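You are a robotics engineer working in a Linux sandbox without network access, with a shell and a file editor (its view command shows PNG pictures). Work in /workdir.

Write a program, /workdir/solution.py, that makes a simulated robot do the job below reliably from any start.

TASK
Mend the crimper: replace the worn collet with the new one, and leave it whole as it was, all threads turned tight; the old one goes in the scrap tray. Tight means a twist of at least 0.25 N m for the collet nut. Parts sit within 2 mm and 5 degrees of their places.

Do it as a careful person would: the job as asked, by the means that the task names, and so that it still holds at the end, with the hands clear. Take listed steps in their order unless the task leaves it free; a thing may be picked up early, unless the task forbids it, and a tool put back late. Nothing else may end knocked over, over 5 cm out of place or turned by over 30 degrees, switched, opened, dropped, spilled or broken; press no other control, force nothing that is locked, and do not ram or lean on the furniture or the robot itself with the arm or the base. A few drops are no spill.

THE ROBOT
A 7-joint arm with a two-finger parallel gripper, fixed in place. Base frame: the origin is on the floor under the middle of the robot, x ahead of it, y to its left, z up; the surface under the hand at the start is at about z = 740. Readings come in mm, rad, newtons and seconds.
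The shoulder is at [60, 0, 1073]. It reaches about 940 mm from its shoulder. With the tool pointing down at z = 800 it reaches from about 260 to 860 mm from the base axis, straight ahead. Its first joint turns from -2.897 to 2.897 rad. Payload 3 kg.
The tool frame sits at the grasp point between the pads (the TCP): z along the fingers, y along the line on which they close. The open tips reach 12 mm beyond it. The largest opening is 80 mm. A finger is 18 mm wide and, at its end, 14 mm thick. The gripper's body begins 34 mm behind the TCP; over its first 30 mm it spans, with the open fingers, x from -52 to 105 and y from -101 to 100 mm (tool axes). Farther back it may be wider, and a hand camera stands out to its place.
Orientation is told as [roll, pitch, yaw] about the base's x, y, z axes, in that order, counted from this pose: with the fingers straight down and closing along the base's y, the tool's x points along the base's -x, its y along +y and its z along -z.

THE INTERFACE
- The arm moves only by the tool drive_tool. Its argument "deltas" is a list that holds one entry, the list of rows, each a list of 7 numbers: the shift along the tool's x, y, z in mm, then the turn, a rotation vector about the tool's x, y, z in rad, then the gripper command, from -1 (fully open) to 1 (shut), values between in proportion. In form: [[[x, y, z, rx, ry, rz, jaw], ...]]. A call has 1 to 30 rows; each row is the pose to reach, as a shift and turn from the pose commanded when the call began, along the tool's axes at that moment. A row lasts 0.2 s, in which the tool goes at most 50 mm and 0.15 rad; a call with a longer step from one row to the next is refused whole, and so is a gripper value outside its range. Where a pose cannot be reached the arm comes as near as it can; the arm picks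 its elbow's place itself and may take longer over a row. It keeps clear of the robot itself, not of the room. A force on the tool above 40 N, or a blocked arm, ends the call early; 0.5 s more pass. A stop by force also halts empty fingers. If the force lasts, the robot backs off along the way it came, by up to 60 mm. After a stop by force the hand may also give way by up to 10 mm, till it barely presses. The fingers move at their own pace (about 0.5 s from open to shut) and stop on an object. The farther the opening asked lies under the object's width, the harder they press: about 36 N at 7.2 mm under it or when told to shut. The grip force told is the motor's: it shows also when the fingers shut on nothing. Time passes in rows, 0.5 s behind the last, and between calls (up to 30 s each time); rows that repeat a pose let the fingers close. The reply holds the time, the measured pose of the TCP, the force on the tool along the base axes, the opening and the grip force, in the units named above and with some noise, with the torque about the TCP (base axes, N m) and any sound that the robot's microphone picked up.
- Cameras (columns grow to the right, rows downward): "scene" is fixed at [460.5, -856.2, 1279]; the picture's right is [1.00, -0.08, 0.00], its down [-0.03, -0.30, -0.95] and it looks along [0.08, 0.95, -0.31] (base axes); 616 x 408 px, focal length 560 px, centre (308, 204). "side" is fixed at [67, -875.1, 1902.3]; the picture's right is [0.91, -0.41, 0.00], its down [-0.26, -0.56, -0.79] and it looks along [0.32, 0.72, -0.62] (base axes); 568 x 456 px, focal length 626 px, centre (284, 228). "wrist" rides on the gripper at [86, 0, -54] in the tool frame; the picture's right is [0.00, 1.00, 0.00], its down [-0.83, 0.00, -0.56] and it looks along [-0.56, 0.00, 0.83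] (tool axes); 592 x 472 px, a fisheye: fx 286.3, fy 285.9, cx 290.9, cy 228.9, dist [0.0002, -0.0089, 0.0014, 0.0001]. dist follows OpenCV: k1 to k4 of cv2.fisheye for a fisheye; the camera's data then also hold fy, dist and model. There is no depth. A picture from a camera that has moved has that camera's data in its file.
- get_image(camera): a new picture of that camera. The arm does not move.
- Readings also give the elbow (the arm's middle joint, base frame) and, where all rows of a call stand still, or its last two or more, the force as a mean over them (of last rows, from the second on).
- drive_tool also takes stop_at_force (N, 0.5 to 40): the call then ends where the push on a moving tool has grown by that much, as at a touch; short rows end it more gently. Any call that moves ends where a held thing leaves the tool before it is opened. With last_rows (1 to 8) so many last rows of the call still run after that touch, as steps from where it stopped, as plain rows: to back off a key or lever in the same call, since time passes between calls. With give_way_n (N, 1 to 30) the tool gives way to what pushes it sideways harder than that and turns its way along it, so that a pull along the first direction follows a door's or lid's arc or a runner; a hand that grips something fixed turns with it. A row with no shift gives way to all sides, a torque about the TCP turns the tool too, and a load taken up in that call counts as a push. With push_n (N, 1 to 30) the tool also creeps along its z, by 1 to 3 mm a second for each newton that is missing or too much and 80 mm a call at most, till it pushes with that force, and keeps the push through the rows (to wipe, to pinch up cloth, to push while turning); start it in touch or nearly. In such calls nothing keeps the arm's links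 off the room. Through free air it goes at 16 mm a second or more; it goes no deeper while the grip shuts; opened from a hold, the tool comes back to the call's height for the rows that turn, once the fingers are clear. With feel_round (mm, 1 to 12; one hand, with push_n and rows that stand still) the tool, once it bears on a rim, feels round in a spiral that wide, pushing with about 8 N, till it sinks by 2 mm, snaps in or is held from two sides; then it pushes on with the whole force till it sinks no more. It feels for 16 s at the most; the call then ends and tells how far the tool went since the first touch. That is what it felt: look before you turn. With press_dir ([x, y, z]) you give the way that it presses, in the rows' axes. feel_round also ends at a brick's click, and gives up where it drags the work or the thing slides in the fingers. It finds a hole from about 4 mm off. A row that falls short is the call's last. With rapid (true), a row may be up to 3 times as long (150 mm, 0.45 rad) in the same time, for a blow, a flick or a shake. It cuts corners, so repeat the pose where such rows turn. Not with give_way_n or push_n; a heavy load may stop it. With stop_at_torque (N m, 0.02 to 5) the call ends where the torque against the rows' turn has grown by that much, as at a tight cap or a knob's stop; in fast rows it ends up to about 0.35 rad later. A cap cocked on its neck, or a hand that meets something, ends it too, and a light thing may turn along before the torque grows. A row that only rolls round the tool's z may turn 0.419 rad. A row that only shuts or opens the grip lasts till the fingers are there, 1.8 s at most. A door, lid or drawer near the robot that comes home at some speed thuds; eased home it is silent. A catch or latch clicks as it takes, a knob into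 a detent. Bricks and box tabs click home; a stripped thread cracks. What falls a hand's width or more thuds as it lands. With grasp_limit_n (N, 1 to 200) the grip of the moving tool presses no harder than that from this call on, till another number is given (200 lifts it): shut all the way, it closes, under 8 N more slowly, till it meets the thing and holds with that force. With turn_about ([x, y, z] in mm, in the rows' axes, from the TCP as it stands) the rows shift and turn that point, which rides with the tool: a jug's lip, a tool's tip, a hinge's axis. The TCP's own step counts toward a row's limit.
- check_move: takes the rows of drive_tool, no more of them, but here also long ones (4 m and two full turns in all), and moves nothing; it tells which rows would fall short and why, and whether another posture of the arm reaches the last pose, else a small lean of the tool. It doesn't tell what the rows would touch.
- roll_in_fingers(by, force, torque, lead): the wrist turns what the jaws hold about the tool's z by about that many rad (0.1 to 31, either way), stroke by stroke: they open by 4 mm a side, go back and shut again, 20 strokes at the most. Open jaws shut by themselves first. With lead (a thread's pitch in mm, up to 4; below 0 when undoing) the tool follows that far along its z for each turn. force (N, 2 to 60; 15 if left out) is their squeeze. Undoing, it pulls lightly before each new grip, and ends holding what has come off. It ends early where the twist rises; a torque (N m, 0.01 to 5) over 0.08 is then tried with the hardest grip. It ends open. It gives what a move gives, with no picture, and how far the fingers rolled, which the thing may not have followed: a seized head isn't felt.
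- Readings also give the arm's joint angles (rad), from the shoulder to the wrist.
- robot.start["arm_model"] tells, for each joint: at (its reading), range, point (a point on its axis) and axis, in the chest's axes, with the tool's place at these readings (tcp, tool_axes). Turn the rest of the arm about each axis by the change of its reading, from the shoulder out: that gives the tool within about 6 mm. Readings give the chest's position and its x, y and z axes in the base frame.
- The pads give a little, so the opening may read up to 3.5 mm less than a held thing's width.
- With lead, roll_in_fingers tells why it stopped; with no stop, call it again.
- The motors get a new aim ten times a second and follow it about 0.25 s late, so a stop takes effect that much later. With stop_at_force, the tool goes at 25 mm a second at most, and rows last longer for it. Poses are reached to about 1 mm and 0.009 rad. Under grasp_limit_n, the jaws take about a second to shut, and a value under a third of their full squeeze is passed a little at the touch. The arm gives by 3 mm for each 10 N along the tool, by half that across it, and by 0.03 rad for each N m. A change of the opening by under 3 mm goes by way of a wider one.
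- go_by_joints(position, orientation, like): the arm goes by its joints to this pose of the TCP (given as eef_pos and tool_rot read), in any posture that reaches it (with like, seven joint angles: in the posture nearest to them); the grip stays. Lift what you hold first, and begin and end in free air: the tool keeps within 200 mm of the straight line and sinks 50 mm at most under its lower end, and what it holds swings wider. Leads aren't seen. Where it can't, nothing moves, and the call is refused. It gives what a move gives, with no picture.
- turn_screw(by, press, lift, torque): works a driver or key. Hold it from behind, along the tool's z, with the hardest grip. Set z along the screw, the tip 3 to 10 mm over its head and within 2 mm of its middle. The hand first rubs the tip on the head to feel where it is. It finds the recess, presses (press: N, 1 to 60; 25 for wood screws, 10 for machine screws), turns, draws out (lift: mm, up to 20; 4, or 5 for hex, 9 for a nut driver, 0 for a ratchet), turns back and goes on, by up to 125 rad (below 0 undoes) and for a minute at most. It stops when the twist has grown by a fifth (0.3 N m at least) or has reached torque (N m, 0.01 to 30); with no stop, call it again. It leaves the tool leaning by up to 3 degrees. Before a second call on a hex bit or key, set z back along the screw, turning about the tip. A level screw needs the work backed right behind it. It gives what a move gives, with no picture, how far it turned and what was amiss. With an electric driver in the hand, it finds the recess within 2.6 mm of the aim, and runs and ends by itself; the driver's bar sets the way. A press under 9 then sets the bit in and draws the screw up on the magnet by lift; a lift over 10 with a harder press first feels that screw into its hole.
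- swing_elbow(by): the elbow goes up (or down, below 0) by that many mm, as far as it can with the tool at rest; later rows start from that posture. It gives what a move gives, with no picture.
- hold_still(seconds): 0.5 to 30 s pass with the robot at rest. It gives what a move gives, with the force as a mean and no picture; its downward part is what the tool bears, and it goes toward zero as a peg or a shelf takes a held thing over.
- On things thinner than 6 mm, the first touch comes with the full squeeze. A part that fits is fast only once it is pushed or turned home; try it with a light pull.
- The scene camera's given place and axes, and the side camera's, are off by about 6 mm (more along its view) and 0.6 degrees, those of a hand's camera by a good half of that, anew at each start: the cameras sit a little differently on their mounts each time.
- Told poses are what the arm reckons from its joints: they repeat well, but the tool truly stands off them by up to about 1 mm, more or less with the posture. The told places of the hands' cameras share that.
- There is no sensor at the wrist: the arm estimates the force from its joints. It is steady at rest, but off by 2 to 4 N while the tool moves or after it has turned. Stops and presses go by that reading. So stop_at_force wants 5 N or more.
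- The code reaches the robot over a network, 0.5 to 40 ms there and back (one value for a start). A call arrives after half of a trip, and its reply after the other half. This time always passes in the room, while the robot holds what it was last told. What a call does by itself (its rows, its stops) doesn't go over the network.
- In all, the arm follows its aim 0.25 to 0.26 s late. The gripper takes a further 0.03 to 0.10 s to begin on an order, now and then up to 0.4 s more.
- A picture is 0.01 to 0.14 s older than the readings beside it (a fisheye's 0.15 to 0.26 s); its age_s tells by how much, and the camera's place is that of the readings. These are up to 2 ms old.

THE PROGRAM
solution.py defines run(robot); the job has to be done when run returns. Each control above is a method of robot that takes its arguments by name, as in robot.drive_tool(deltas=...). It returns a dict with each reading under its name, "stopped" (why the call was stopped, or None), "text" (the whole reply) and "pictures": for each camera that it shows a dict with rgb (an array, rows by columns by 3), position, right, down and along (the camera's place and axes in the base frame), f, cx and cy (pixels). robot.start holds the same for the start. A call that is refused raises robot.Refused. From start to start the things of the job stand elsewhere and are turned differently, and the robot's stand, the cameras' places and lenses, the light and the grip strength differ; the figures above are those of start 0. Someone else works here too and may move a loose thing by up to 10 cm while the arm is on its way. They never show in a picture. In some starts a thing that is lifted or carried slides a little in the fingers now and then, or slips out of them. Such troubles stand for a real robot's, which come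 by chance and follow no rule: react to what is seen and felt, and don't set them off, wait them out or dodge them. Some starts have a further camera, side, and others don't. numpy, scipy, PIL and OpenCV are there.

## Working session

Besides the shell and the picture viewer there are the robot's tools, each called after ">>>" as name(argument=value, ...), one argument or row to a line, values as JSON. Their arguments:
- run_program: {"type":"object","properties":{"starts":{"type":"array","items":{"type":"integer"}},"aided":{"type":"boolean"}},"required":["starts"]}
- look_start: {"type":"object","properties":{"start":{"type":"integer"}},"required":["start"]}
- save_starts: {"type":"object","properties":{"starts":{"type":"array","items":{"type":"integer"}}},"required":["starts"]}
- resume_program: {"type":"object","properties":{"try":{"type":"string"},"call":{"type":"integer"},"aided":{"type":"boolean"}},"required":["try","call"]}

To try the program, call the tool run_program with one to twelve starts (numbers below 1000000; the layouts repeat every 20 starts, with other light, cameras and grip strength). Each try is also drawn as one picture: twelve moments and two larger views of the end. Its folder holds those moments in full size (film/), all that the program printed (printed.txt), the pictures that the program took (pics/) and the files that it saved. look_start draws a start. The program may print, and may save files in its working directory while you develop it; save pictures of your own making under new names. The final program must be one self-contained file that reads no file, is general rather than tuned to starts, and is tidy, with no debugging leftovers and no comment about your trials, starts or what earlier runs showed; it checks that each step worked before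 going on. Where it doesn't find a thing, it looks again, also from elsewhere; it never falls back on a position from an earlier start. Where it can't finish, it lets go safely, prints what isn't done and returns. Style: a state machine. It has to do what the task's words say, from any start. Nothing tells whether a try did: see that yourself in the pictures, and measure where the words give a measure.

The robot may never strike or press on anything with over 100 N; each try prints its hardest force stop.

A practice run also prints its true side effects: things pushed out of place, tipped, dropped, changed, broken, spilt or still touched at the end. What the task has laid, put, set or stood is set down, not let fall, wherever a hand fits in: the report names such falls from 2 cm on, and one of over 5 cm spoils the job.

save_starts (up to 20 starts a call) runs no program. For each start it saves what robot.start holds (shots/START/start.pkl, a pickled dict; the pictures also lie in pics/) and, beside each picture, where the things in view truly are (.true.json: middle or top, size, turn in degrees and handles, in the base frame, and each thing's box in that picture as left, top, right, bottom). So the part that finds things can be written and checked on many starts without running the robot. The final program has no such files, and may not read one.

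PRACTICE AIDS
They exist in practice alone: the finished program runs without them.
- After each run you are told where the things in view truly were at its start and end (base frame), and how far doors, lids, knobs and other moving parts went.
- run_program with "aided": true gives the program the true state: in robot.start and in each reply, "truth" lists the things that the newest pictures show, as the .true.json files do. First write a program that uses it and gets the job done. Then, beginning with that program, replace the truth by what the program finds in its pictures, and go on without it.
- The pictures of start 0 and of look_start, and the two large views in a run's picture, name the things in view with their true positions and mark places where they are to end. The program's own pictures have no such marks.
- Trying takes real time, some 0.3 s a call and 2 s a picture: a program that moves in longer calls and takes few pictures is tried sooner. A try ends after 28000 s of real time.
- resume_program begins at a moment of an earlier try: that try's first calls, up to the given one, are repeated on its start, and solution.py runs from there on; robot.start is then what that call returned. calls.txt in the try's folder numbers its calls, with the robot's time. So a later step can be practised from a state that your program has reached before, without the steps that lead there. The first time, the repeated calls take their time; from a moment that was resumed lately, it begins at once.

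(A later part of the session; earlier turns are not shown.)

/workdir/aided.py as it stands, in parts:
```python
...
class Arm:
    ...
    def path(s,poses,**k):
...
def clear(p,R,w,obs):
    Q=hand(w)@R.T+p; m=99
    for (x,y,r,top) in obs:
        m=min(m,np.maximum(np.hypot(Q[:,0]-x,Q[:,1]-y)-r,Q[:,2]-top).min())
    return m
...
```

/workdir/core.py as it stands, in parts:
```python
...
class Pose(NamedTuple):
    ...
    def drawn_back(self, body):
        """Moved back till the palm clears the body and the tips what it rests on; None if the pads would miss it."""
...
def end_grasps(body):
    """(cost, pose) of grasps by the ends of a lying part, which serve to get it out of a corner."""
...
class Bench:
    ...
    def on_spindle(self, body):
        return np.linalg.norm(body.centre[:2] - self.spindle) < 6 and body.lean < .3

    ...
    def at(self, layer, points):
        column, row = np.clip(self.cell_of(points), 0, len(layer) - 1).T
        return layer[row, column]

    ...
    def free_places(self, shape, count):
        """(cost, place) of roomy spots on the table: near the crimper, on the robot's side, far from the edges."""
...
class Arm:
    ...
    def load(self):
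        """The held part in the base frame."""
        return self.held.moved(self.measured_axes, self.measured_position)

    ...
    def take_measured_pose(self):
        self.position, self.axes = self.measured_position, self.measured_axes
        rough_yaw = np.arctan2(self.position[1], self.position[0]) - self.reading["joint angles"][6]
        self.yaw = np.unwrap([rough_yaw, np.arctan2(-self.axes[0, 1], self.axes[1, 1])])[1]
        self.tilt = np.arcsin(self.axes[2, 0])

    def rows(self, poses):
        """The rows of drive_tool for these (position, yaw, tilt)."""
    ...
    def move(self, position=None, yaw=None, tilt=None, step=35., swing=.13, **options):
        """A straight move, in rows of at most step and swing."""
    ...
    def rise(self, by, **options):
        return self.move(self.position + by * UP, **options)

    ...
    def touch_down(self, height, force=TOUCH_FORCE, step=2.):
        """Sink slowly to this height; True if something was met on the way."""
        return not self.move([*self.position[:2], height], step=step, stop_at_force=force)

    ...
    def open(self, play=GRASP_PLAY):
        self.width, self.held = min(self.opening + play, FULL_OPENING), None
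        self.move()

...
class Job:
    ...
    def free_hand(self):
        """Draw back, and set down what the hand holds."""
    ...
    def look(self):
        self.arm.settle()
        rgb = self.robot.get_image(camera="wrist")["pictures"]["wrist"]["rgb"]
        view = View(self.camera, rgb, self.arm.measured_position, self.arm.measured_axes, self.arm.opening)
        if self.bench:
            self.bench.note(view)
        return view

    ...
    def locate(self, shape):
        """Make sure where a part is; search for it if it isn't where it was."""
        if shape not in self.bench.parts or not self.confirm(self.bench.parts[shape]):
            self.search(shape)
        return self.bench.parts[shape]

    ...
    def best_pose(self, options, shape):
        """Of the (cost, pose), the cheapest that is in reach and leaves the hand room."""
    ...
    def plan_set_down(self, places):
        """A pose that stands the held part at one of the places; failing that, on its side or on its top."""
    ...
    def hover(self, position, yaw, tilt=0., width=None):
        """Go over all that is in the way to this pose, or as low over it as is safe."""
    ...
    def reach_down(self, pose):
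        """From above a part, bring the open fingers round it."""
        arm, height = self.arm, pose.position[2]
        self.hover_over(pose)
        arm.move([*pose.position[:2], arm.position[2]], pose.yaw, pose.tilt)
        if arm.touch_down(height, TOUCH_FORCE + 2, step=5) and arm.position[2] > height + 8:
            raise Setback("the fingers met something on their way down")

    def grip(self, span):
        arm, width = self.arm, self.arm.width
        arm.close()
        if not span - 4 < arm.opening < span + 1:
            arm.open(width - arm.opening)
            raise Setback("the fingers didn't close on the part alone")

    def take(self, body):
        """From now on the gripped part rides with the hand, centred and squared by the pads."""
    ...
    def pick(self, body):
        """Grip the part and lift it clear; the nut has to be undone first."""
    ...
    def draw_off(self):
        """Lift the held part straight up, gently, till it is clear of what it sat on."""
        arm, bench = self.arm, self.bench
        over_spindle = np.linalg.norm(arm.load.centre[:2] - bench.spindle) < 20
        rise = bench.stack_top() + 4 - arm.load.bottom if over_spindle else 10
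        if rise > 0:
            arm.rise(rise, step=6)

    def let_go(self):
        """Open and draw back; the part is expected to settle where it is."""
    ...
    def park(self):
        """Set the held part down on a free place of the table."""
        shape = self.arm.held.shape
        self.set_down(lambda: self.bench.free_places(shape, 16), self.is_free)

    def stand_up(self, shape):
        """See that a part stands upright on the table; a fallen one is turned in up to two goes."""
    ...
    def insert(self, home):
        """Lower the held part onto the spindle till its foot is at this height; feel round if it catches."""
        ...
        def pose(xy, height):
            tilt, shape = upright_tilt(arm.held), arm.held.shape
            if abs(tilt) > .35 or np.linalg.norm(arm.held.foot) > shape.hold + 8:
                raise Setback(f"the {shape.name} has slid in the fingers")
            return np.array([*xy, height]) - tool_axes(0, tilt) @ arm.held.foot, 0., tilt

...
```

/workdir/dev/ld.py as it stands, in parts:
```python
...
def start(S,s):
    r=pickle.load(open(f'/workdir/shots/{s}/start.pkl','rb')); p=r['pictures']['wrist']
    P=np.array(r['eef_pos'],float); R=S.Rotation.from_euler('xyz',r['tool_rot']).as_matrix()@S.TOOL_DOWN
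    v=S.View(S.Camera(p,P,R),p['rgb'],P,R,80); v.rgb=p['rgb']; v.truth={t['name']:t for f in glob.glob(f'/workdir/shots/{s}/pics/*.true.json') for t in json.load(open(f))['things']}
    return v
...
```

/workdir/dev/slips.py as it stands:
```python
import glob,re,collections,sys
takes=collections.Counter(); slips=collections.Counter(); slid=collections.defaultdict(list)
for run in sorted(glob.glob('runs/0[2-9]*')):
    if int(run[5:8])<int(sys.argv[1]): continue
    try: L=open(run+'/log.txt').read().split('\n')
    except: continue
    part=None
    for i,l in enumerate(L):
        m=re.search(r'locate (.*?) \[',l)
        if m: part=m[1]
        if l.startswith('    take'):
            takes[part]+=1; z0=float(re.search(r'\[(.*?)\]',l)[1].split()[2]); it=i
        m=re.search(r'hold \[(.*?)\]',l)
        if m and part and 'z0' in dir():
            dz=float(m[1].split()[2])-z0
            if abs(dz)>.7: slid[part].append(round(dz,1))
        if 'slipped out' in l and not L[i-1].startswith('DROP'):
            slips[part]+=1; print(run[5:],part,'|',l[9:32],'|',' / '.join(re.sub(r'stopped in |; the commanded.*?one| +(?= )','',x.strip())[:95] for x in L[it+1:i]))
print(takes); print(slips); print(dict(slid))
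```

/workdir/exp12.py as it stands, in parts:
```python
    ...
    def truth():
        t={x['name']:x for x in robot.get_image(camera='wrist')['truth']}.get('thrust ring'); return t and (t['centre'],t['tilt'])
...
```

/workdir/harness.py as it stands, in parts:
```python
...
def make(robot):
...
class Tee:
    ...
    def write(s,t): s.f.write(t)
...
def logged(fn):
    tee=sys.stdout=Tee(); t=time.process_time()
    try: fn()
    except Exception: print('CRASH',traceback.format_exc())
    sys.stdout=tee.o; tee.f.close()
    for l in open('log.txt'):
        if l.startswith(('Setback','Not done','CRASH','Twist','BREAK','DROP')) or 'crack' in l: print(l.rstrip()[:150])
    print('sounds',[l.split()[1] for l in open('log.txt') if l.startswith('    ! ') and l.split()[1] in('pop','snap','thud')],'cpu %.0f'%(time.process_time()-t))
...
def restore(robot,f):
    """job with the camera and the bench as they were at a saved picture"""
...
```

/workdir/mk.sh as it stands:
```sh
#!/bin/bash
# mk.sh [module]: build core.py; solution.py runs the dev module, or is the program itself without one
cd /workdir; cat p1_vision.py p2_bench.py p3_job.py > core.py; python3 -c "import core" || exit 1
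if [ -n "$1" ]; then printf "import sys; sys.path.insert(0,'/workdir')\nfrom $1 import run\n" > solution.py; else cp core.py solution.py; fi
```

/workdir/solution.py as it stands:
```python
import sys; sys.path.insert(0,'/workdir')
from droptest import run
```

```bash
cd /workdir; python dev/slips.py 57 2>&1 | cut -c1-260; grep -h "take \[" runs/057_*/log.txt | grep -E "o (3[12]|5[67])\." ; for s in 0 6; do echo == $s;  grep -B4 "nut slipped" runs/057_start$s/log.txt | grep -v candid | cut -c1-150; done
```

```text
057_start0 collet nut | take off the collet nut | ! row 3: the held thing left the tool [488.1, 317.9, 832.6] o 0.0 t 227.6
057_start12 thrust ring | fit the thrust ring): t | ! row 5: the held thing left the tool [732.6, 176.4, 877.4] o 0.0 t 511.4
057_start15 collet nut | screw the collet nut on | DROP collet nut [609.8 170.1 885.9] / ! thud, thud [610.4, 170.1, 916.6] o 0.0 t 511.6
057_start6 thrust ring | take off the thrust rin | ! row 3: the held thing left the tool [542.7, 294.0, 878.6] o 0.0 t 246.0
057_start6 collet nut | screw the collet nut on | ! row 5: the held thing left the tool [402.7, 200.7, 884.6] o 0.0 t 442.1
057_start6 collet nut | screw the collet nut on | ! row 5: the held thing left the tool [410.3, 198.8, 884.8] o 0.0 t 598.5
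057_start8 collet nut | take off the collet nut | ! thud [404.8, 284.0, 900.9] o 0.0 t 224.8
057_start9 thrust ring | fit the thrust ring): t | ! thud, thud [610.7, 368.8, 878.7] o 43.2 t 319.5 / DROP thrust ring [610.7 368.8 878.7] / ! thud [610.7, 369.1, 909.1] o 0.0 t 322.2
Counter({'collet nut': 38, 'thrust ring': 21, 'finger guard': 18, 'new collet': 17, 'worn collet': 9})
Counter({'collet nut': 5, 'thrust ring': 3})
{'new collet': [1.3, 9.5, 9.5], 'collet nut': [-1.2, 3.5, -1.0, 1.5], 'finger guard': [-1.5]}
    take [ 9.17  0.   12.94] [-0. -1. -0.] o 32.8 yaw 0.32 tilt -0.60
== 0
Done: take off the finger guard
  #14 locate collet nut [609.65 319.85 824.32] lean 0.00 0.78 err [-0.35 -0.15  0.32] true tilt 0
    take [0.01 0.   4.5 ] [-0.  0. -1.] o 42.6 yaw -1.02 tilt 0.00
DROP collet nut [508.6 319.9 885.4]
Setback (take off the collet nut): the collet nut slipped out of the fingers
--
  #19 locate collet nut [487.96 318.92 755.79] lean 3.13 0.61 err [-0.04 -0.08 -0.21] true tilt 180
  #20 locate collet nut [488.   318.9  755.79] lean 3.13 0.61 err [ 0.   -0.1  -0.21] true tilt 180
    take [2.07 0.   3.56] [ 0.44 -0.    0.9 ] o 42.6 yaw -0.00 tilt -0.45
    !  stopped in row 3: the held thing left the tool; the commanded pose is now the measured one [488.1, 317.9, 832.6] o 0.0 t 227.6
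Setback (take off the collet nut): the collet nut slipped out of the fingers
--
  #27 locate collet nut [479.72 308.28 756.21] lean 3.14 0.67 err [-0.28  0.28  0.21] true tilt 180
  #28 locate collet nut [479.73 308.2  756.21] lean 3.14 0.68 err [-0.27  0.2   0.21] true tilt 180
    take [1.63 0.   3.87] [ 0.44 -0.    0.9 ] o 42.9 yaw -0.00 tilt -0.45
DROP collet nut [473.7 366.9 833.4]
Setback (take off the collet nut): the collet nut slipped out of the fingers
== 6
Done: take off the finger guard
  #14 locate collet nut [509.78 320.17 824.11] lean 0.00 0.83 err [-0.22  0.17  0.11] true tilt 0
    take [0.  0.  4.5] [-0.  0. -1.] o 42.8 yaw -0.94 tilt 0.00
DROP collet nut [469.1 275.3 885.7]
Setback (take off the collet nut): the collet nut slipped out of the fingers
--
  #44 locate collet nut [402.27 200.53 756.46] lean 0.00 0.81 err [-0.73  0.53  0.46] true tilt 0
  #45 locate collet nut [402.32 200.54 756.46] lean 0.00 0.80 err [-0.68  0.54  0.46] true tilt 0
    take [-0.12  0.    4.04] [-0.  0. -1.] o 42.8 yaw -0.00 tilt 0.00
    !  stopped in row 5: the held thing left the tool; the commanded pose is now the measured one [402.7, 200.7, 884.6] o 0.0 t 442.1
Setback (screw the collet nut on and tighten it): the collet nut slipped out of the fingers
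--
  #61 search collet nut [410.28 199.36 756.42] [-0.   -0.01  1.  ] err [-0.72  0.36  0.42] true tilt 0
  #61 locate collet nut [410.28 199.36 756.42] lean 0.01 0.75 err [-0.72  0.36  0.42] true tilt 0
    take [-0.55  0.    4.08] [ 0. -0. -1.] o 42.8 yaw -0.40 tilt 0.00
    !  stopped in row 5: the held thing left the tool; the commanded pose is now the measured one [410.3, 198.8, 884.8] o 0.0 t 598.5
Setback (screw the collet nut on and tighten it): the collet nut slipped out of the fingers
--
  #73 locate collet nut [424.61 301.13 755.62] lean 3.12 0.68 err [-0.39  0.13 -0.38] true tilt 180
  #74 locate collet nut [424.58 301.15 755.63] lean 3.12 0.68 err [-0.42  0.15 -0.37] true tilt 180
    take [1.96 0.   4.02] [ 0.42 -0.    0.91] o 42.8 yaw -0.00 tilt -0.45
DROP collet nut [407.3 364.1 836.5]
Setback (screw the collet nut on and tighten it): the collet nut slipped out of the fingers
```

```bash
cd /workdir; grep -H "search collet nut" runs/057_*/log.txt | cut -c6-150; for s in 1 3 9 5; do echo $s $(cat runs/0[3-5]*_start$s/printed.txt | grep -c slipped) $(cat runs/0[3-5]*_start$s/printed.txt | grep -c DROP); done
```

```text
057_start0/log.txt:  #19 search collet nut [487.96 318.92 755.79] [ 0.   -0.01 -1.  ] err [-0.04 -0.08 -0.21] true tilt 180
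057_start0/log.txt:  #27 search collet nut [479.72 308.28 756.21] [-0. -0. -1.] err [-0.28  0.28  0.21] true tilt 180
057_start0/log.txt:  #35 search collet nut [496.79 328.14 761.55] [-1.    0.02 -0.  ] err [-0.21  0.14 -0.45] true tilt 90
057_start1/log.txt:  #19 search collet nut [673.6  140.32 755.81] [-0. -0.  1.] err [ 0.6   0.32 -0.19] true tilt 0
057_start1/log.txt:  #39 search collet nut [600.08 208.92 755.27] [ 0.01 -0.02 -1.  ] err [ 0.08 -1.08 -0.73] true tilt 180
057_start12/log.txt:  #19 search collet nut [722.12  16.17 761.07] [ 0.65 -0.76 -0.01] err [ 0.12 -0.83 -0.93] true tilt 90
057_start12/log.txt:  #27 search collet nut [773.34 -32.71 761.18] [ 0.68 -0.73 -0.01] err [-0.66  0.29 -0.82] true tilt 90
057_start12/log.txt:  #37 search collet nut [501.88 373.57 755.61] [-0.  0.  1.] err [ 0.88 -1.43 -0.39] true tilt 0
057_start15/log.txt:  #45 search collet nut [497.97 283.03 756.03] [ 0. -0.  1.] err [-0.03  0.03  0.03] true tilt 0
057_start2/log.txt:  #19 search collet nut [559.79 370.11 829.38] [ 0.01 -0.    1.  ] err [-0.21  0.11 -0.62] true tilt 0
057_start2/log.txt:  #26 search collet nut [476.47 401.76 755.76] [-0.   -0.01 -1.  ] err [-0.53 -0.24 -0.24] true tilt 180
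057_start3/log.txt:  #24 search collet nut [462.87 138.99 757.05] [ 0. -0.  1.] err [0.87 0.99 1.05] true tilt 0
057_start5/log.txt:  #34 search collet nut [673.31  33.24 757.  ] [-0. -0.  1.] err [ 0.31 -0.76  1.  ] true tilt 0
057_start6/log.txt:  #19 search collet nut [509.7  320.34 829.39] [ 0.01 -0.01  1.  ] err [-0.3   0.34 -0.61] true tilt 0
057_start6/log.txt:  #50 search collet nut [370.01 240.67 761.54] [ 0.19  0.98 -0.01] err [-0.99  0.67 -0.46] true tilt 90
057_start6/log.txt:  #61 search collet nut [410.28 199.36 756.42] [-0.   -0.01  1.  ] err [-0.72  0.36  0.42] true tilt 0
057_start6/log.txt:  #72 search collet nut [424.47 301.13 755.62] [ 0.02 -0.01 -1.  ] err [-0.53  0.13 -0.38] true tilt 180
057_start6/log.txt:  #80 search collet nut [374.87 244.34 756.14] [ 0.   -0.01  1.  ] err [-0.13  0.34  0.14] true tilt 0
057_start8/log.txt:  #19 search collet nut [651.39  88.3  760.74] [ 0.31 -0.95  0.01] err [-0.61 -0.7  -0.26] true tilt 90
057_start9/log.txt:  #19 search collet nut [498.65 219.14 756.33] [ 0. -0.  1.] err [-0.35 -0.86  0.33] true tilt 0
1 8 8
3 4 4
9 5 5
5 5 5
```

```bash
cd /workdir; cat > exp13.py <<'E'
import sys; sys.path.insert(0,'/workdir')
import glob, numpy as np, core as S, harness as H
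def run(robot):
    job,spy=H.restore(robot,glob.glob('/workdir/runs/057_start1/x_039_*.pkl')[0]); arm=job.arm; b=job.bench
    def offset(tag):
        job.look(); t=spy.truth.get('collet nut')
        print('  ',tag,'o',arm.opening,t and ((np.array(t['centre'])-arm.measured_position)@arm.measured_axes).round(1),t and t['tilt'])
    job.pick(job.locate(S.NUT)); job.park()
    for tilt in (0,-.6,.6,-.3):
        body=job.locate(S.NUT)
        opts=[(c,p.drawn_back(body)) for c,p in S.end_grasps(body) if abs(p.tilt-tilt)<.06]
        try: pose=job.best_pose([(c,p) for c,p in opts if p],S.NUT)
        except S.Setback as e: print(e); continue
        print('tilt',tilt,'lean',body.lean)
        job.reach_down(pose); job.grip(pose.span); job.take(body); offset('gripped'); job.draw_off(); offset('lifted')
        home=arm.position.copy(); yaw=arm.yaw
        arm.rise(140); offset('up'); robot.hold_still(seconds=10); offset('10 s')
        for k in range(2):
            arm.move(home+[-150,150,140],yaw+(1 if yaw<1 else -1),0); offset('there')
            arm.move(home+[0,0,140],yaw,pose.tilt); offset('back')
        arm.rise(-120); arm.touch_down(home[2]-25); job.let_go()
E
./mk.sh exp13; grep get_image runs/057_start1/calls.txt | sed -n 39p
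```

```text
270 391.0 s get_image
```

>>> resume_program(
  try="057_start1",
  call=269,
  aided=true,
)

```text
start 1: the program crashed; ended at 502 s after 75 calls; force stops 0; side effects: ch nut is still touched; picture: runs/058_start1/film.png
truly, at the start (base frame, mm): new collet middle [549.0, 162.0, 759.0], turned -130.0 degrees; collet nut middle [510.0, 270.0, 824.0], turned -90.0 degrees; finger guard middle [510.0, 270.0, 819.0], turned -90.0 degrees; worn collet middle [510.0, 270.0, 820.0], turned -90.0 degrees; scrap top [580.0, 425.0, 744.0], turned -90.0 degrees
truly, at the end (base frame, mm): new collet middle [510.0, 270.0, 820.0], turned -107.0 degrees; thrust ring middle [510.0, 269.0, 831.0], turned -90.0 degrees; collet nut middle [357.0, 180.0, 905.0], turned 23.0 degrees; finger guard middle [489.0, 90.0, 769.0], turned -44.0 degrees; worn collet middle [582.0, 427.0, 763.0], turned -90.0 degrees; scrap top [581.0, 425.0, 744.0], turned -90.0 degrees; red air hose middle [393.0, -60.0, 743.0]; red plug middle [509.0, -18.0, 746.0], turned -90.0 degrees; red plug middle [509.0, -102.0, 746.0], turned -90.0 degrees; scrap tray middle [581.0, 425.0, 755.0], turned -90.0 degrees; green plug middle [509.0, -158.0, 746.0], turned -90.0 degrees; green air hose middle [393.0, -200.0, 743.0]
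  #1 locate collet nut [599.91 208.86 755.27] lean 3.12 0.72 err [-0.09 -1.14 -0.73] true tilt 180
    take [2.12 0.   4.34] [0.45 0.   0.89] o 42.4 yaw 2.40 tilt -0.45
  #2 hold [2.16 0.01 2.75] 2.708 0.86 err [ 0.24 -0.18  1.29] true tilt 103
    touch True foot [352.61 186.62 769.35] lean 1.81 yaw 2.00 tilt 0.90 t 419.4
  #3 locate collet nut [358.34 180.32 761.22] lean 1.57 0.78 err [-0.66 -0.68 -0.78] true tilt 90
tilt 0 lean 1.5708078494933422
    take [-0.45  0.   16.17] [ 0. -1. -0.] o 32.9 yaw 0.41 tilt 0.00
   gripped o 32.9 [-1.3  0.1 16.4] 90
   lifted o 32.9 [-0.2 -0.3 16.6] 90
   up o 32.9 [-0.8 -0.1 15.7] 90
   10 s o 32.9 [-0.7 -0.2 15.7] 90
   there o 32.9 [-0.3 -0.1 15.8] 90
   back o 32.9 [-0.4 -0.2 16.5] 90
   there o 32.9 [-1.1  0.5 16.4] 90
   back o 32.9 [-0.6 -0.1 16.3] 90
    touch True foot [351.81 195.2  761.23] lean 1.57 yaw 0.41 tilt 0.00 t 477.6
  #12 locate collet nut [356.97 179.47 761.22] lean 1.57 0.76 err [-0.03 -0.53 -0.78] true tilt 90
tilt -0.6 lean 1.5708248567112526
    take [ 8.84  0.   13.67] [ 0. -1.  0.] o 32.9 yaw 0.41 tilt -0.60
   gripped o 32.9 [ 9.1 -0.2 13.8] 90
   lifted o 32.9 [ 8.7  0.5 13.7] 90
    SHORT [356.3, 179.5, 921.4] [-0.002, -0.597, 0.415] [2.857, 0.735, -1.803, 2.965, 1.981, 0.346, -1.173] n: row 5 (row 5: the arm would meet the robot's body; short by 6.0 mm and 0.0 rad)
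Traceback (most recent call last):
  File "/workdir/exp13.py", line 17, in run
    arm.rise(140); offset('up'); robot.hold_still(seconds=10); offset('10 s')
    ~~~~~~~~^^^^^
  File "/workdir/core.py", line 912, in rise
    return self.move(self.position + by * UP, **options)
           ~~~~~~~~~^^^^^^^^^^^^^^^^^^^^^^^^^^^^^^^^^^^^
  File "/workdir/core.py", line 909, in move
    return all(self.drive(poses[first:first + 29], **options) for first in range(0, count, 29))
  File "/workdir/core.py", line 909, in <genexpr>
    return all(self.drive(poses[first:first + 29], **options) for first in range(0, count, 29))
               ~~~~~~~~~~^^^^^^^^^^^^^^^^^^^^^^^^^^^^^^^^^^^^
  File "/workdir/core.py", line 892, in drive
    raise Setback("a pose was out of reach")
core.Setback: a pose was out of reach
```

```bash
cd /workdir; cat > exp14.py <<'E'
"""dev only: how far a ring goes that falls during the carry from the spindle, at two speeds"""
import sys; sys.path.insert(0,'/workdir')
import numpy as np, core as S, harness as H
def run(robot):
    job,spy=H.make(robot); arm=job.arm; out=[]
    rng=np.random.default_rng(int(robot.start['pictures']['wrist']['rgb'].sum()%9973))
    def body():
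        ks=list(job.steps); job.steps={k:job.steps[k] for k in ks[:3]}; job.run(); b=job.bench
        first=int(rng.integers(2)); bad=0
        while len(out)<14 and bad<6:
            try:
                job.tried.clear(); ring=job.locate(S.RING)
                if not b.on_spindle(ring): ring=job.stand_up(S.RING)
                job.pick(ring); job.hover(np.array([*b.spindle,b.table+139]),0.)
                goal=job.plan_set_down(b.free_places(S.RING,16)).position[:2]
                step=(32,13)[(len(out)+first)%2]; way=goal-b.spindle; n=int(np.linalg.norm(way)/step)+1
                poses=[(np.array([*(b.spindle+way*(i+1)/n),arm.position[2]]),0.,0.) for i in range(n)]
                f=rng.uniform(.15,1); k=int(f*n); rows=arm.rows(poses+[poses[-1]]*4)[:k+5]
                for r in rows[k:]: r[6]=1-2*(arm.opening+14)/80
                arm.reading=spy.drive_tool(deltas=[rows]); arm.take_measured_pose(); arm.held=None; arm.width=arm.opening
                spy.hold_still(seconds=4); at=None
                for cam in ('scene','wrist'):
                    t=[t for t in robot.get_image(camera=cam)['truth'] if t['name']=='thrust ring']
                    if t: at=np.array(t[0]['centre']); break
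                if at is None:
                    try: at=job.locate(S.RING).centre
                    except S.Setback: at=np.zeros(3)
                lost=at[2]<700; out.append((step,round(f*np.linalg.norm(way)),999 if lost else round(np.linalg.norm(at[:2]-b.spindle))))
                if lost: break
            except S.Setback as e:
                bad+=1; print('sb',e); job.free_hand()
    H.logged(body); print('FALLS',out); open('falls.txt','w').write(repr(out))
E
./mk.sh exp14
```

```text
(no output)
```

>>> run_program(
  starts=[1,3,5,9,21,23,25,29,41,45],
  aided=true,
)

```text
start 1: the program ran to its end; ended at 398 s after 270 calls; force stops 0; side effects: ch ring is still touched; picture: runs/059_start1/film.png
truly, at the start (base frame, mm): new collet middle [549.0, 162.0, 759.0], turned -130.0 degrees; collet nut middle [510.0, 270.0, 824.0], turned -90.0 degrees; finger guard middle [510.0, 270.0, 819.0], turned -90.0 degrees; worn collet middle [510.0, 270.0, 820.0], turned -90.0 degrees; scrap top [580.0, 425.0, 744.0], turned -90.0 degrees
truly, at the end (base frame, mm): new collet middle [549.0, 162.0, 759.0], turned -130.0 degrees; thrust ring middle [517.0, 265.0, 889.0], turned -94.0 degrees; collet nut middle [635.0, 171.0, 756.0], turned -131.0 degrees; finger guard middle [489.0, 90.0, 769.0], turned -44.0 degrees; worn collet middle [510.0, 270.0, 820.0], turned -90.0 degrees; scrap top [580.0, 425.0, 744.0], turned -90.0 degrees; scrap tray middle [580.0, 425.0, 755.0], turned -90.0 degrees; leaflet middle [806.0, 194.0, 873.0], turned -90.0 degrees; red plug middle [509.0, -18.0, 746.0], turned -90.0 degrees; red air hose middle [393.0, -60.0, 743.0]; red plug middle [509.0, -102.0, 746.0], turned -90.0 degrees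; green plug middle [509.0, -158.0, 746.0], turned -90.0 degrees
CRASH Traceback (most recent call last):
sounds ['pop', 'thud'] cpu 43
FALLS [(13, 53, 201), (32, 108, 159), (13, 54, 207), (32, 26, 36)]

start 3: the program ran to its end; ended at 295 s after 207 calls; force stops 0; side effects: ch ring on the floor; picture: runs/059_start3/film.png
truly, at the start (base frame, mm): new collet middle [739.0, 295.0, 759.0], turned -81.0 degrees; collet nut middle [610.0, 320.0, 824.0], turned -90.0 degrees; finger guard middle [610.0, 320.0, 819.0], turned -90.0 degrees; scrap top [680.0, 475.0, 744.0], turned -90.0 degrees
truly, at the end (base frame, mm): new collet middle [739.0, 295.0, 759.0], turned -81.0 degrees; collet nut middle [512.0, 192.0, 756.0], turned -132.0 degrees; finger guard middle [611.0, 174.0, 769.0], turned -90.0 degrees; worn collet middle [610.0, 320.0, 820.0], turned -90.0 degrees; scrap top [680.0, 475.0, 744.0], turned -90.0 degrees; scrap tray middle [680.0, 475.0, 755.0], turned -90.0 degrees; red plug middle [609.0, 32.0, 746.0], turned -90.0 degrees; red air hose middle [493.0, -10.0, 743.0]; red plug middle [609.0, -52.0, 746.0], turned -90.0 degrees; leaflet middle [913.0, 308.0, 873.0], turned -98.0 degrees
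sounds ['pop', 'thud', 'thud'] cpu 25
FALLS [(32, 70, 173), (13, 119, 99), (32, 48, 999)]

start 5: the program ran to its end; ended at 306 s after 210 calls; force stops 0; side effects: ch ring on the floor; picture: runs/059_start5/film.png
truly, at the start (base frame, mm): new collet middle [681.0, 55.0, 759.0], turned 170.0 degrees; collet nut middle [660.0, 170.0, 824.0], turned -90.0 degrees; finger guard middle [660.0, 170.0, 819.0], turned -90.0 degrees; scrap top [730.0, 325.0, 744.0], turned -90.0 degrees; red air hose middle [543.0, -160.0, 743.0]; green air hose middle [543.0, -300.0, 743.0]; red plug middle [659.0, -118.0, 746.0], turned -90.0 degrees; red plug middle [659.0, -202.0, 746.0], turned -90.0 degrees
truly, at the end (base frame, mm): new collet middle [681.0, 55.0, 759.0], turned 170.0 degrees; thrust ring middle [227.0, 147.0, 6.0], turned -114.0 degrees; collet nut middle [769.0, 42.0, 756.0], turned -116.0 degrees; finger guard middle [594.0, 27.0, 769.0], turned -90.0 degrees; worn collet middle [660.0, 170.0, 820.0], turned -90.0 degrees; scrap top [730.0, 325.0, 744.0], turned -90.0 degrees; scrap tray middle [730.0, 325.0, 755.0], turned -90.0 degrees; red plug middle [659.0, -118.0, 746.0], turned -90.0 degrees; red air hose middle [543.0, -160.0, 743.0]; leaflet middle [939.0, 91.0, 873.0], turned -89.0 degrees; red plug middle [659.0, -202.0, 746.0], turned -90.0 degrees
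sounds ['pop', 'thud'] cpu 25
FALLS [(32, 88, 103), (13, 59, 145), (32, 73, 999)]

start 9: the program ran to its end; ended at 607 s after 418 calls; force stops 0; side effects: ch ring on the floor; picture: runs/059_start9/film.png
truly, at the start (base frame, mm): new collet middle [681.0, 278.0, 759.0], turned 56.0 degrees; collet nut middle [610.0, 370.0, 824.0], turned -90.0 degrees; finger guard middle [610.0, 370.0, 819.0], turned -90.0 degrees; scrap top [680.0, 525.0, 744.0], turned -90.0 degrees; red plug middle [609.0, -2.0, 746.0], turned -90.0 degrees; green plug middle [609.0, -58.0, 746.0], turned -90.0 degrees; red air hose middle [493.0, 40.0, 743.0]; green air hose middle [493.0, -100.0, 743.0]; red plug middle [609.0, 82.0, 746.0], turned -90.0 degrees; green plug middle [609.0, -142.0, 746.0], turned -90.0 degrees
truly, at the end (base frame, mm): new collet middle [681.0, 278.0, 759.0], turned 56.0 degrees; collet nut middle [506.0, 247.0, 756.0], turned -133.0 degrees; finger guard middle [607.0, 221.0, 769.0], turned -91.0 degrees; worn collet middle [610.0, 370.0, 820.0], turned -90.0 degrees; scrap top [680.0, 525.0, 744.0], turned -90.0 degrees; scrap tray middle [680.0, 525.0, 755.0], turned -90.0 degrees; red plug middle [609.0, 82.0, 746.0], turned -90.0 degrees; red air hose middle [493.0, 40.0, 743.0]; leaflet middle [866.0, 272.0, 873.0], turned -88.0 degrees; red plug middle [609.0, -2.0, 746.0], turned -90.0 degrees
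sounds ['pop', 'thud'] cpu 64
FALLS [(13, 118, 135), (32, 73, 101), (13, 35, 161), (32, 69, 107), (13, 21, 127), (32, 31, 98), (13, 111, 128), (32, 27, 999)]

start 21: the program ran to its end; ended at 260 s after 175 calls; force stops 0; side effects: ch ring on the floor; picture: runs/059_start21/film.png
truly, at the start (base frame, mm): new collet middle [549.0, 162.0, 759.0], turned -130.0 degrees; collet nut middle [510.0, 270.0, 824.0], turned -90.0 degrees; finger guard middle [510.0, 270.0, 819.0], turned -90.0 degrees; worn collet middle [510.0, 270.0, 820.0], turned -90.0 degrees; scrap top [580.0, 425.0, 744.0], turned -90.0 degrees; red plug middle [509.0, -102.0, 746.0], turned -90.0 degrees; red air hose middle [393.0, -60.0, 743.0]; red plug middle [509.0, -18.0, 746.0], turned -90.0 degrees; green plug middle [509.0, -158.0, 746.0], turned -90.0 degrees; green air hose middle [393.0, -200.0, 743.0]; green plug middle [509.0, -242.0, 746.0], turned -90.0 degrees
truly, at the end (base frame, mm): new collet middle [549.0, 162.0, 759.0], turned -130.0 degrees; collet nut middle [628.0, 116.0, 756.0], turned -153.0 degrees; finger guard middle [489.0, 89.0, 769.0], turned -44.0 degrees; worn collet middle [510.0, 270.0, 820.0], turned -90.0 degrees; scrap top [580.0, 425.0, 744.0], turned -90.0 degrees; scrap tray middle [580.0, 425.0, 755.0], turned -90.0 degrees; red plug middle [509.0, -18.0, 746.0], turned -90.0 degrees; red air hose middle [393.0, -60.0, 743.0]; red plug middle [509.0, -102.0, 746.0], turned -90.0 degrees; leaflet middle [806.0, 194.0, 873.0], turned -90.0 degrees
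sounds ['pop', 'thud', 'thud', 'thud'] cpu 21
FALLS [(13, 111, 107), (32, 49, 999)]

start 23: the program ran to its end; ended at 1234 s after 752 calls; force stops 0; side effects: none; picture: runs/059_start23/film.png
truly, at the start (base frame, mm): new collet middle [739.0, 295.0, 759.0], turned -81.0 degrees; collet nut middle [610.0, 320.0, 824.0], turned -90.0 degrees; finger guard middle [610.0, 320.0, 819.0], turned -90.0 degrees; worn collet middle [610.0, 320.0, 820.0], turned -90.0 degrees; scrap top [680.0, 475.0, 744.0], turned -90.0 degrees
truly, at the end (base frame, mm): new collet middle [739.0, 295.0, 759.0], turned -81.0 degrees; thrust ring middle [599.0, 219.0, 746.0], turned -92.0 degrees; collet nut middle [511.0, 194.0, 756.0], turned -130.0 degrees; finger guard middle [580.0, 97.0, 769.0], turned -90.0 degrees; worn collet middle [610.0, 320.0, 820.0], turned -90.0 degrees; scrap top [680.0, 475.0, 744.0], turned -90.0 degrees; red plug middle [609.0, 32.0, 746.0], turned -90.0 degrees; scrap tray middle [680.0, 475.0, 755.0], turned -90.0 degrees; red air hose middle [493.0, -10.0, 743.0]; leaflet middle [913.0, 308.0, 873.0], turned -98.0 degrees; green plug middle [609.0, -108.0, 746.0], turned -90.0 degrees; green air hose middle [493.0, -150.0, 743.0]
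sounds ['pop', 'thud', 'thud'] cpu 166
FALLS [(32, 83, 81), (13, 112, 101)]

start 25: the program ran to its end; ended at 495 s after 362 calls; force stops 0; side effects: none; picture: runs/059_start25/film.png
truly, at the start (base frame, mm): new collet middle [681.0, 55.0, 759.0], turned 170.0 degrees; finger guard middle [660.0, 170.0, 819.0], turned -90.0 degrees; worn collet middle [660.0, 170.0, 820.0], turned -90.0 degrees; scrap top [730.0, 325.0, 744.0], turned -90.0 degrees
truly, at the end (base frame, mm): new collet middle [649.0, 8.0, 759.0], turned 178.0 degrees; thrust ring middle [707.0, 75.0, 755.0], turned 99.0 degrees; collet nut middle [547.0, 285.0, 756.0], turned -118.0 degrees; finger guard middle [597.0, 17.0, 769.0], turned -90.0 degrees; worn collet middle [660.0, 170.0, 820.0], turned -90.0 degrees; scrap top [730.0, 325.0, 744.0], turned -90.0 degrees; leaflet middle [939.0, 90.0, 873.0], turned -89.0 degrees; red plug middle [659.0, -118.0, 746.0], turned -90.0 degrees; scrap tray middle [730.0, 325.0, 755.0], turned -90.0 degrees; red plug middle [659.0, -202.0, 746.0], turned -90.0 degrees; red air hose middle [543.0, -160.0, 743.0]; green plug middle [659.0, -258.0, 746.0], turned -90.0 degrees; green air hose middle [543.0, -300.0, 743.0]; green plug middle [659.0, -342.0, 746.0], turned -90.0 degrees
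sounds ['pop', 'thud', 'thud', 'thud', 'thud', 'thud'] cpu 54
FALLS [(13, 100, 104), (32, 70, 185), (13, 172, 164), (32, 129, 141), (13, 103, 106)]

start 29: the program ran to its end; ended at 255 s after 175 calls; force stops 0; side effects: ch ring on the floor; picture: runs/059_start29/film.png
truly, at the start (base frame, mm): new collet middle [681.0, 278.0, 759.0], turned 56.0 degrees; finger guard middle [610.0, 370.0, 819.0], turned -90.0 degrees; worn collet middle [610.0, 370.0, 820.0], turned -90.0 degrees; scrap top [680.0, 525.0, 744.0], turned -90.0 degrees; red air hose middle [493.0, 40.0, 743.0]; red plug middle [609.0, 82.0, 746.0], turned -90.0 degrees; red plug middle [609.0, -2.0, 746.0], turned -90.0 degrees
truly, at the end (base frame, mm): new collet middle [681.0, 278.0, 759.0], turned 56.0 degrees; collet nut middle [505.0, 248.0, 756.0], turned -133.0 degrees; finger guard middle [605.0, 223.0, 769.0], turned -90.0 degrees; worn collet middle [610.0, 370.0, 820.0], turned -90.0 degrees; scrap top [680.0, 525.0, 744.0], turned -90.0 degrees; scrap tray middle [680.0, 525.0, 755.0], turned -90.0 degrees; red plug middle [609.0, 82.0, 746.0], turned -90.0 degrees; red air hose middle [493.0, 40.0, 743.0]; leaflet middle [866.0, 271.0, 873.0], turned -88.0 degrees; red plug middle [609.0, -2.0, 746.0], turned -90.0 degrees
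sounds ['pop'] cpu 20
FALLS [(13, 25, 225), (32, 44, 999)]

start 41: the program ran to its end; ended at 570 s after 408 calls; force stops 0; side effects: ch ring on the floor; picture: runs/059_start41/film.png
truly, at the start (base frame, mm): new collet middle [549.0, 162.0, 759.0], turned -130.0 degrees; collet nut middle [510.0, 270.0, 824.0], turned -90.0 degrees; finger guard middle [510.0, 270.0, 819.0], turned -90.0 degrees; scrap top [580.0, 425.0, 744.0], turned -90.0 degrees
truly, at the end (base frame, mm): new collet middle [549.0, 162.0, 759.0], turned -130.0 degrees; collet nut middle [627.0, 117.0, 756.0], turned -154.0 degrees; finger guard middle [489.0, 90.0, 769.0], turned -44.0 degrees; worn collet middle [510.0, 270.0, 820.0], turned -90.0 degrees; scrap top [580.0, 425.0, 744.0], turned -90.0 degrees; scrap tray middle [580.0, 425.0, 755.0], turned -90.0 degrees; red plug middle [509.0, -18.0, 746.0], turned -90.0 degrees; red air hose middle [393.0, -60.0, 743.0]; red plug middle [509.0, -102.0, 746.0], turned -90.0 degrees; leaflet middle [806.0, 194.0, 873.0], turned -90.0 degrees
sounds ['pop', 'thud', 'thud'] cpu 56
FALLS [(13, 38, 43), (32, 119, 171), (13, 60, 87), (32, 49, 47), (13, 128, 139), (32, 96, 102), (13, 56, 117), (32, 23, 999)]

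start 45: the program ran to its end; ended at 431 s after 296 calls; force stops 0; side effects: ch ring on the floor; picture: runs/059_start45/film.png
truly, at the start (base frame, mm): new collet middle [681.0, 55.0, 759.0], turned 170.0 degrees; collet nut middle [660.0, 170.0, 824.0], turned -90.0 degrees; finger guard middle [660.0, 170.0, 819.0], turned -90.0 degrees; scrap top [730.0, 325.0, 744.0], turned -90.0 degrees; red air hose middle [543.0, -160.0, 743.0]; red plug middle [659.0, -118.0, 746.0], turned -90.0 degrees; red plug middle [659.0, -202.0, 746.0], turned -90.0 degrees; green air hose middle [543.0, -300.0, 743.0]; green plug middle [659.0, -258.0, 746.0], turned -90.0 degrees
truly, at the end (base frame, mm): new collet middle [681.0, 55.0, 759.0], turned 170.0 degrees; collet nut middle [769.0, 49.0, 756.0], turned -116.0 degrees; finger guard middle [598.0, 23.0, 769.0], turned -90.0 degrees; worn collet middle [660.0, 170.0, 820.0], turned -90.0 degrees; scrap top [730.0, 325.0, 744.0], turned -90.0 degrees; scrap tray middle [730.0, 325.0, 755.0], turned -90.0 degrees; red plug middle [659.0, -118.0, 746.0], turned -90.0 degrees; red air hose middle [543.0, -160.0, 743.0]; leaflet middle [939.0, 91.0, 873.0], turned -89.0 degrees; red plug middle [659.0, -202.0, 746.0], turned -90.0 degrees
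sounds ['pop', 'thud', 'thud'] cpu 45
FALLS [(32, 87, 95), (13, 57, 233), (32, 22, 5), (13, 53, 144), (32, 105, 130), (13, 27, 999)]
```

```bash
cd /workdir; echo ==1; tail -14 runs/059_start1/log.txt | cut -c1-170; echo ==23; awk '/^sb/{c++} c<2' runs/059_start23/log.txt | tail -22 | cut -c1-170; grep "^sb" runs/059_start23/log.txt; echo ==25;  grep -v "candid\|inspect" runs/059_start25/log.txt | tail -26 | cut -c1-170
```

```text
==1
  File "/workdir/core.py", line 920, in unwind
    self.reading = self.robot.go_by_joints(position=position.tolist(), orientation=[0, 0, bearing],
                   ~~~~~~~~~~~~~~~~~~~~~~~^^^^^^^^^^^^^^^^^^^^^^^^^^^^^^^^^^^^^^^^^^^^^^^^^^^^^^^^^
                                           like=[bearing, 0, 0, 2.2, 0, .9, 0])
                                           ^^^^^^^^^^^^^^^^^^^^^^^^^^^^^^^^^^^^
  File "/workdir/harness.py", line 9, in f
    r=getattr(s.r,k)(**kw)
           ~~~~~~~~~~~~^^
Refused: it found no way there; nothing moved

==23
  #42 NOT CONFIRMED thrust ring [599.44 218.5  745.76] lean 0.05 err [ 0.44 -0.5  -0.24] true tilt 180
  #42 inspect [600.22 231.91 763.82] [0.14 0.99 0.03] False
  #44 candidates [('0.92', [601.0, 219.0, 745.0]), ('0.91', [600.0, 219.0, 745.0]), ('0.91', [600.0, 219.0, 745.0])]
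  #46 candidates [('0.55', [598.0, 219.0, 746.0]), ('0.55', [599.0, 218.0, 746.0]), ('0.48', [590.0, 228.0, 756.0])]
  #48 inspect [578.94 239.01 764.89] [ 0.7  -0.71 -0.  ] False
  #50 inspect [601.87 258.46 802.61] [ 0.46  0.89 -0.04] False
sb the thrust ring wasn't found
  #52 candidates [('0.94', [599.0, 218.0, 745.0]), ('0.94', [599.0, 218.0, 745.0]), ('0.94', [599.0, 218.0, 745.0])]
  #55 NOT CONFIRMED thrust ring [599.2  218.57 745.4 ] lean 0.00 err [ 0.2  -0.43 -0.6 ] true tilt 180
  #55 inspect [599.05 218.03 745.31] [ 0.02 -0.03  1.  ] False
  #57 candidates [('0.88', [599.0, 218.0, 746.0]), ('0.88', [599.0, 218.0, 746.0]), ('0.88', [599.0, 218.0, 746.0])]
  #60 NOT CONFIRMED thrust ring [599.31 218.68 745.89] lean 0.01 err [ 0.31 -0.32 -0.11] true tilt 180
  #60 inspect [585.13 229.03 763.98] [-0.77  0.63 -0.1 ] False
  #62 candidates [('0.96', [599.0, 219.0, 745.0]), ('0.96', [599.0, 219.0, 745.0]), ('0.96', [599.0, 219.0, 745.0])]
  #64 candidates [('0.35', [596.0, 226.0, 756.0]), ('0.30', [596.0, 232.0, 753.0]), ('0.29', [595.0, 232.0, 754.0])]
  #67 NOT CONFIRMED thrust ring [599.3  218.41 745.87] lean 0.01 err [ 0.3  -0.59 -0.13] true tilt 180
  #67 inspect [595.93 231.56 753.18] [-0.2   0.98  0.03] False
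  #69 candidates [('0.93', [599.0, 218.0, 745.0]), ('0.93', [599.0, 218.0, 745.0]), ('0.93', [599.0, 218.0, 745.0])]
  #71 candidates [('0.93', [600.0, 219.0, 745.0]), ('0.93', [600.0, 219.0, 745.0]), ('0.93', [600.0, 219.0, 745.0])]
  #73 candidates [('0.54', [599.0, 218.0, 746.0]), ('0.46', [590.0, 228.0, 756.0]), ('0.46', [590.0, 228.0, 756.0])]
  #76 NOT CONFIRMED thrust ring [598.89 218.65 745.61] lean 0.02 err [-0.11 -0.35 -0.39] true tilt 180
  #76 inspect [598.6  215.14 764.58] [-0.52 -0.85 -0.06] False
sb the thrust ring wasn't found
sb the thrust ring wasn't found
sb the thrust ring wasn't found
sb the thrust ring wasn't found
sb the thrust ring wasn't found
sb the thrust ring wasn't found
==25
    ! thud  [680.4, 11.6, 883.0] o 42.5 t 384.8
  #46 search thrust ring [707.36  74.97 755.1 ] [0.99 0.17 0.02] err [ 0.36 -0.03  0.1 ] true tilt 90
  #46 locate thrust ring [707.36  74.97 755.1 ] lean 1.56 0.69 err [ 0.36 -0.03  0.1 ] true tilt 90
  #47 locate thrust ring [707.69  75.2  755.1 ] lean 1.56 0.72 err [0.69 0.2  0.1 ] true tilt 90
    TOUCH empty [709.06  75.44 767.4 ] 757.0405364110176
sb the fingers met something on their way down
  #48 locate thrust ring [707.95  75.18 755.1 ] lean 1.56 0.72 err [0.95 0.18 0.1 ] true tilt 90
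  #49 locate thrust ring [707.69  74.99 755.1 ] lean 1.56 0.72 err [ 0.69 -0.01  0.1 ] true tilt 90
    TOUCH empty [709.06  75.23 767.2 ] 757.0405047828646
sb the fingers met something on their way down
  #50 locate thrust ring [707.57  75.15 755.1 ] lean 1.56 0.69 err [0.57 0.15 0.1 ] true tilt 90
  #51 locate thrust ring [707.55  75.14 755.1 ] lean 1.56 0.69 err [0.55 0.14 0.1 ] true tilt 90
    TOUCH empty [708.75  75.34 766.9 ] 756.9518001498094
sb the fingers met something on their way down
  #52 locate thrust ring [707.78  74.86 755.1 ] lean 1.56 0.71 err [ 0.78 -0.14  0.1 ] true tilt 90
  #53 locate thrust ring [707.85  75.13 755.1 ] lean 1.56 0.69 err [0.85 0.13 0.1 ] true tilt 90
    TOUCH empty [709.04  75.33 766.9 ] 756.9516363953618
sb the fingers met something on their way down
  #54 locate thrust ring [707.85  75.21 755.1 ] lean 1.56 0.73 err [0.85 0.21 0.1 ] true tilt 90
  #55 locate thrust ring [707.66  75.23 755.1 ] lean 1.56 0.74 err [0.66 0.23 0.1 ] true tilt 90
    TOUCH empty [709.2   75.52 767.1 ] 757.0913989824386
sb the fingers met something on their way down
  #56 locate thrust ring [707.96  75.09 755.1 ] lean 1.56 0.65 err [0.96 0.09 0.1 ] true tilt 90
  #57 locate thrust ring [707.88  75.31 755.1 ] lean 1.56 0.71 err [0.88 0.31 0.1 ] true tilt 90
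    TOUCH empty [709.08  75.5  767.  ] 756.951249072842
sb the fingers met something on their way down
```

```bash
cd /workdir; grep -B14 "^CRASH" runs/059_start1/log.txt | cut -c1-230; python - <<'E'
from PIL import Image
import glob
fs=[glob.glob(f'runs/059_start23/x_{n:03d}_*.png')[0] for n in (53,54,55)]
M=Image.new('RGB',(592*3,472))
for k,f in enumerate(fs): M.paste(Image.open(f),(592*k,0))
M.save('dev/m.png'); print(fs)
import pickle
d=pickle.load(open(fs[2][:-3]+'pkl','rb')); print(d['last']['eef_pos'],d['last']['tool_rot'],d['bench']['bodies'][-1],[(b[0],b[1]) for b in d['bench']['bodies']])
E
```

```text
  #34 inspect [301.93 268.21 744.76] [ 0.01 -0.    1.  ] True
  #34 search thrust ring [302.72 268.22 745.53] [-0.01  0.01  1.  ] err [-0.28  0.22 -0.47] true tilt 0
  #34 locate thrust ring [302.72 268.22 745.53] lean 0.01 0.88 err [-0.28  0.22 -0.47] true tilt 0
  #35 locate thrust ring [302.75 268.23 745.53] lean 0.01 0.88 err [-0.25  0.23 -0.47] true tilt 0
    take [-0.05  0.    8.87] [ 0.01  0.   -1.  ] o 28.4 yaw -0.00 tilt 0.00
  #37 candidates [('0.69', [475.0, 270.0, 804.0]), ('0.69', [476.0, 270.0, 804.0]), ('0.60', [476.0, 270.0, 804.0])]
  #40 inspect [475.28 270.1  804.22] [-1.    0.01 -0.03] True
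  #40 search thrust ring [474.39 270.18 804.45] [-1.   -0.01  0.02] err [ 0.39  0.18 -0.55] true tilt 90
  #40 locate thrust ring [474.39 270.18 804.45] lean 1.55 0.79 err [ 0.39  0.18 -0.55] true tilt 90
  #41 locate thrust ring [474.35 270.26 804.45] lean 1.55 0.80 err [ 0.35  0.26 -0.55] true tilt 90
    take [-0.41  0.    1.79] [ 0.81  0.   -0.58] o 28.6 yaw -0.01 tilt -0.60
    SHORT [516.7, 265.5, 881.8] [0.0, -0.3, -0.007] [0.681, 0.518, -0.052, 1.831, 2.855, -0.571, -2.271] n: row 3 (row 3: joint 5, 6 at its end (1 is at the shoulder); short by 12.0 mm and 0.087 rad)
sb a pose was out of reach
    SHORT [516.4, 265.3, 890.8] [0.005, -0.305, -0.009] [0.674, 0.497, -0.045, 1.838, 2.852, -0.576, -2.272] n: row 1 (row 1: joint 5, 6 at its end (1 is at the shoulder); short by 24.0 mm and 0.017 rad)
CRASH Traceback (most recent call last):
['runs/059_start23/x_053_inspect.png', 'runs/059_start23/x_054_inspect.png', 'runs/059_start23/x_055_confirm.png']
[598.8, 218.0, 812.0] [0.0, 0.148, 1.801] ('thrust ring', array([599.20480346, 218.57242788, 745.40060075]), array([[ 9.99998417e-01, -4.48823561e-04,  1.72160022e-03],
       [ 4.41956122e-04,  9.99991953e-01,  3.98729469e-03],
       [-1.72337595e-03, -3.98652751e-03,  9.99990569e-01]])) [('crimper', array([610.3938013 , 319.56666231, 777.4263295 ])), ('worn collet', array([610.3938013 , 319.56666231, 820.1763295 ])), ('new collet', array([739.95422483, 294.89692019, 759.1763295 ])), ('finger guard', array([610.16477793, 172.26910659, 769.17625135])), ('collet nut', array([511.40473439, 193.41913997, 756.6762551 ])), ('thrust ring', array([599.20480346, 218.57242788, 745.40060075]))]
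```

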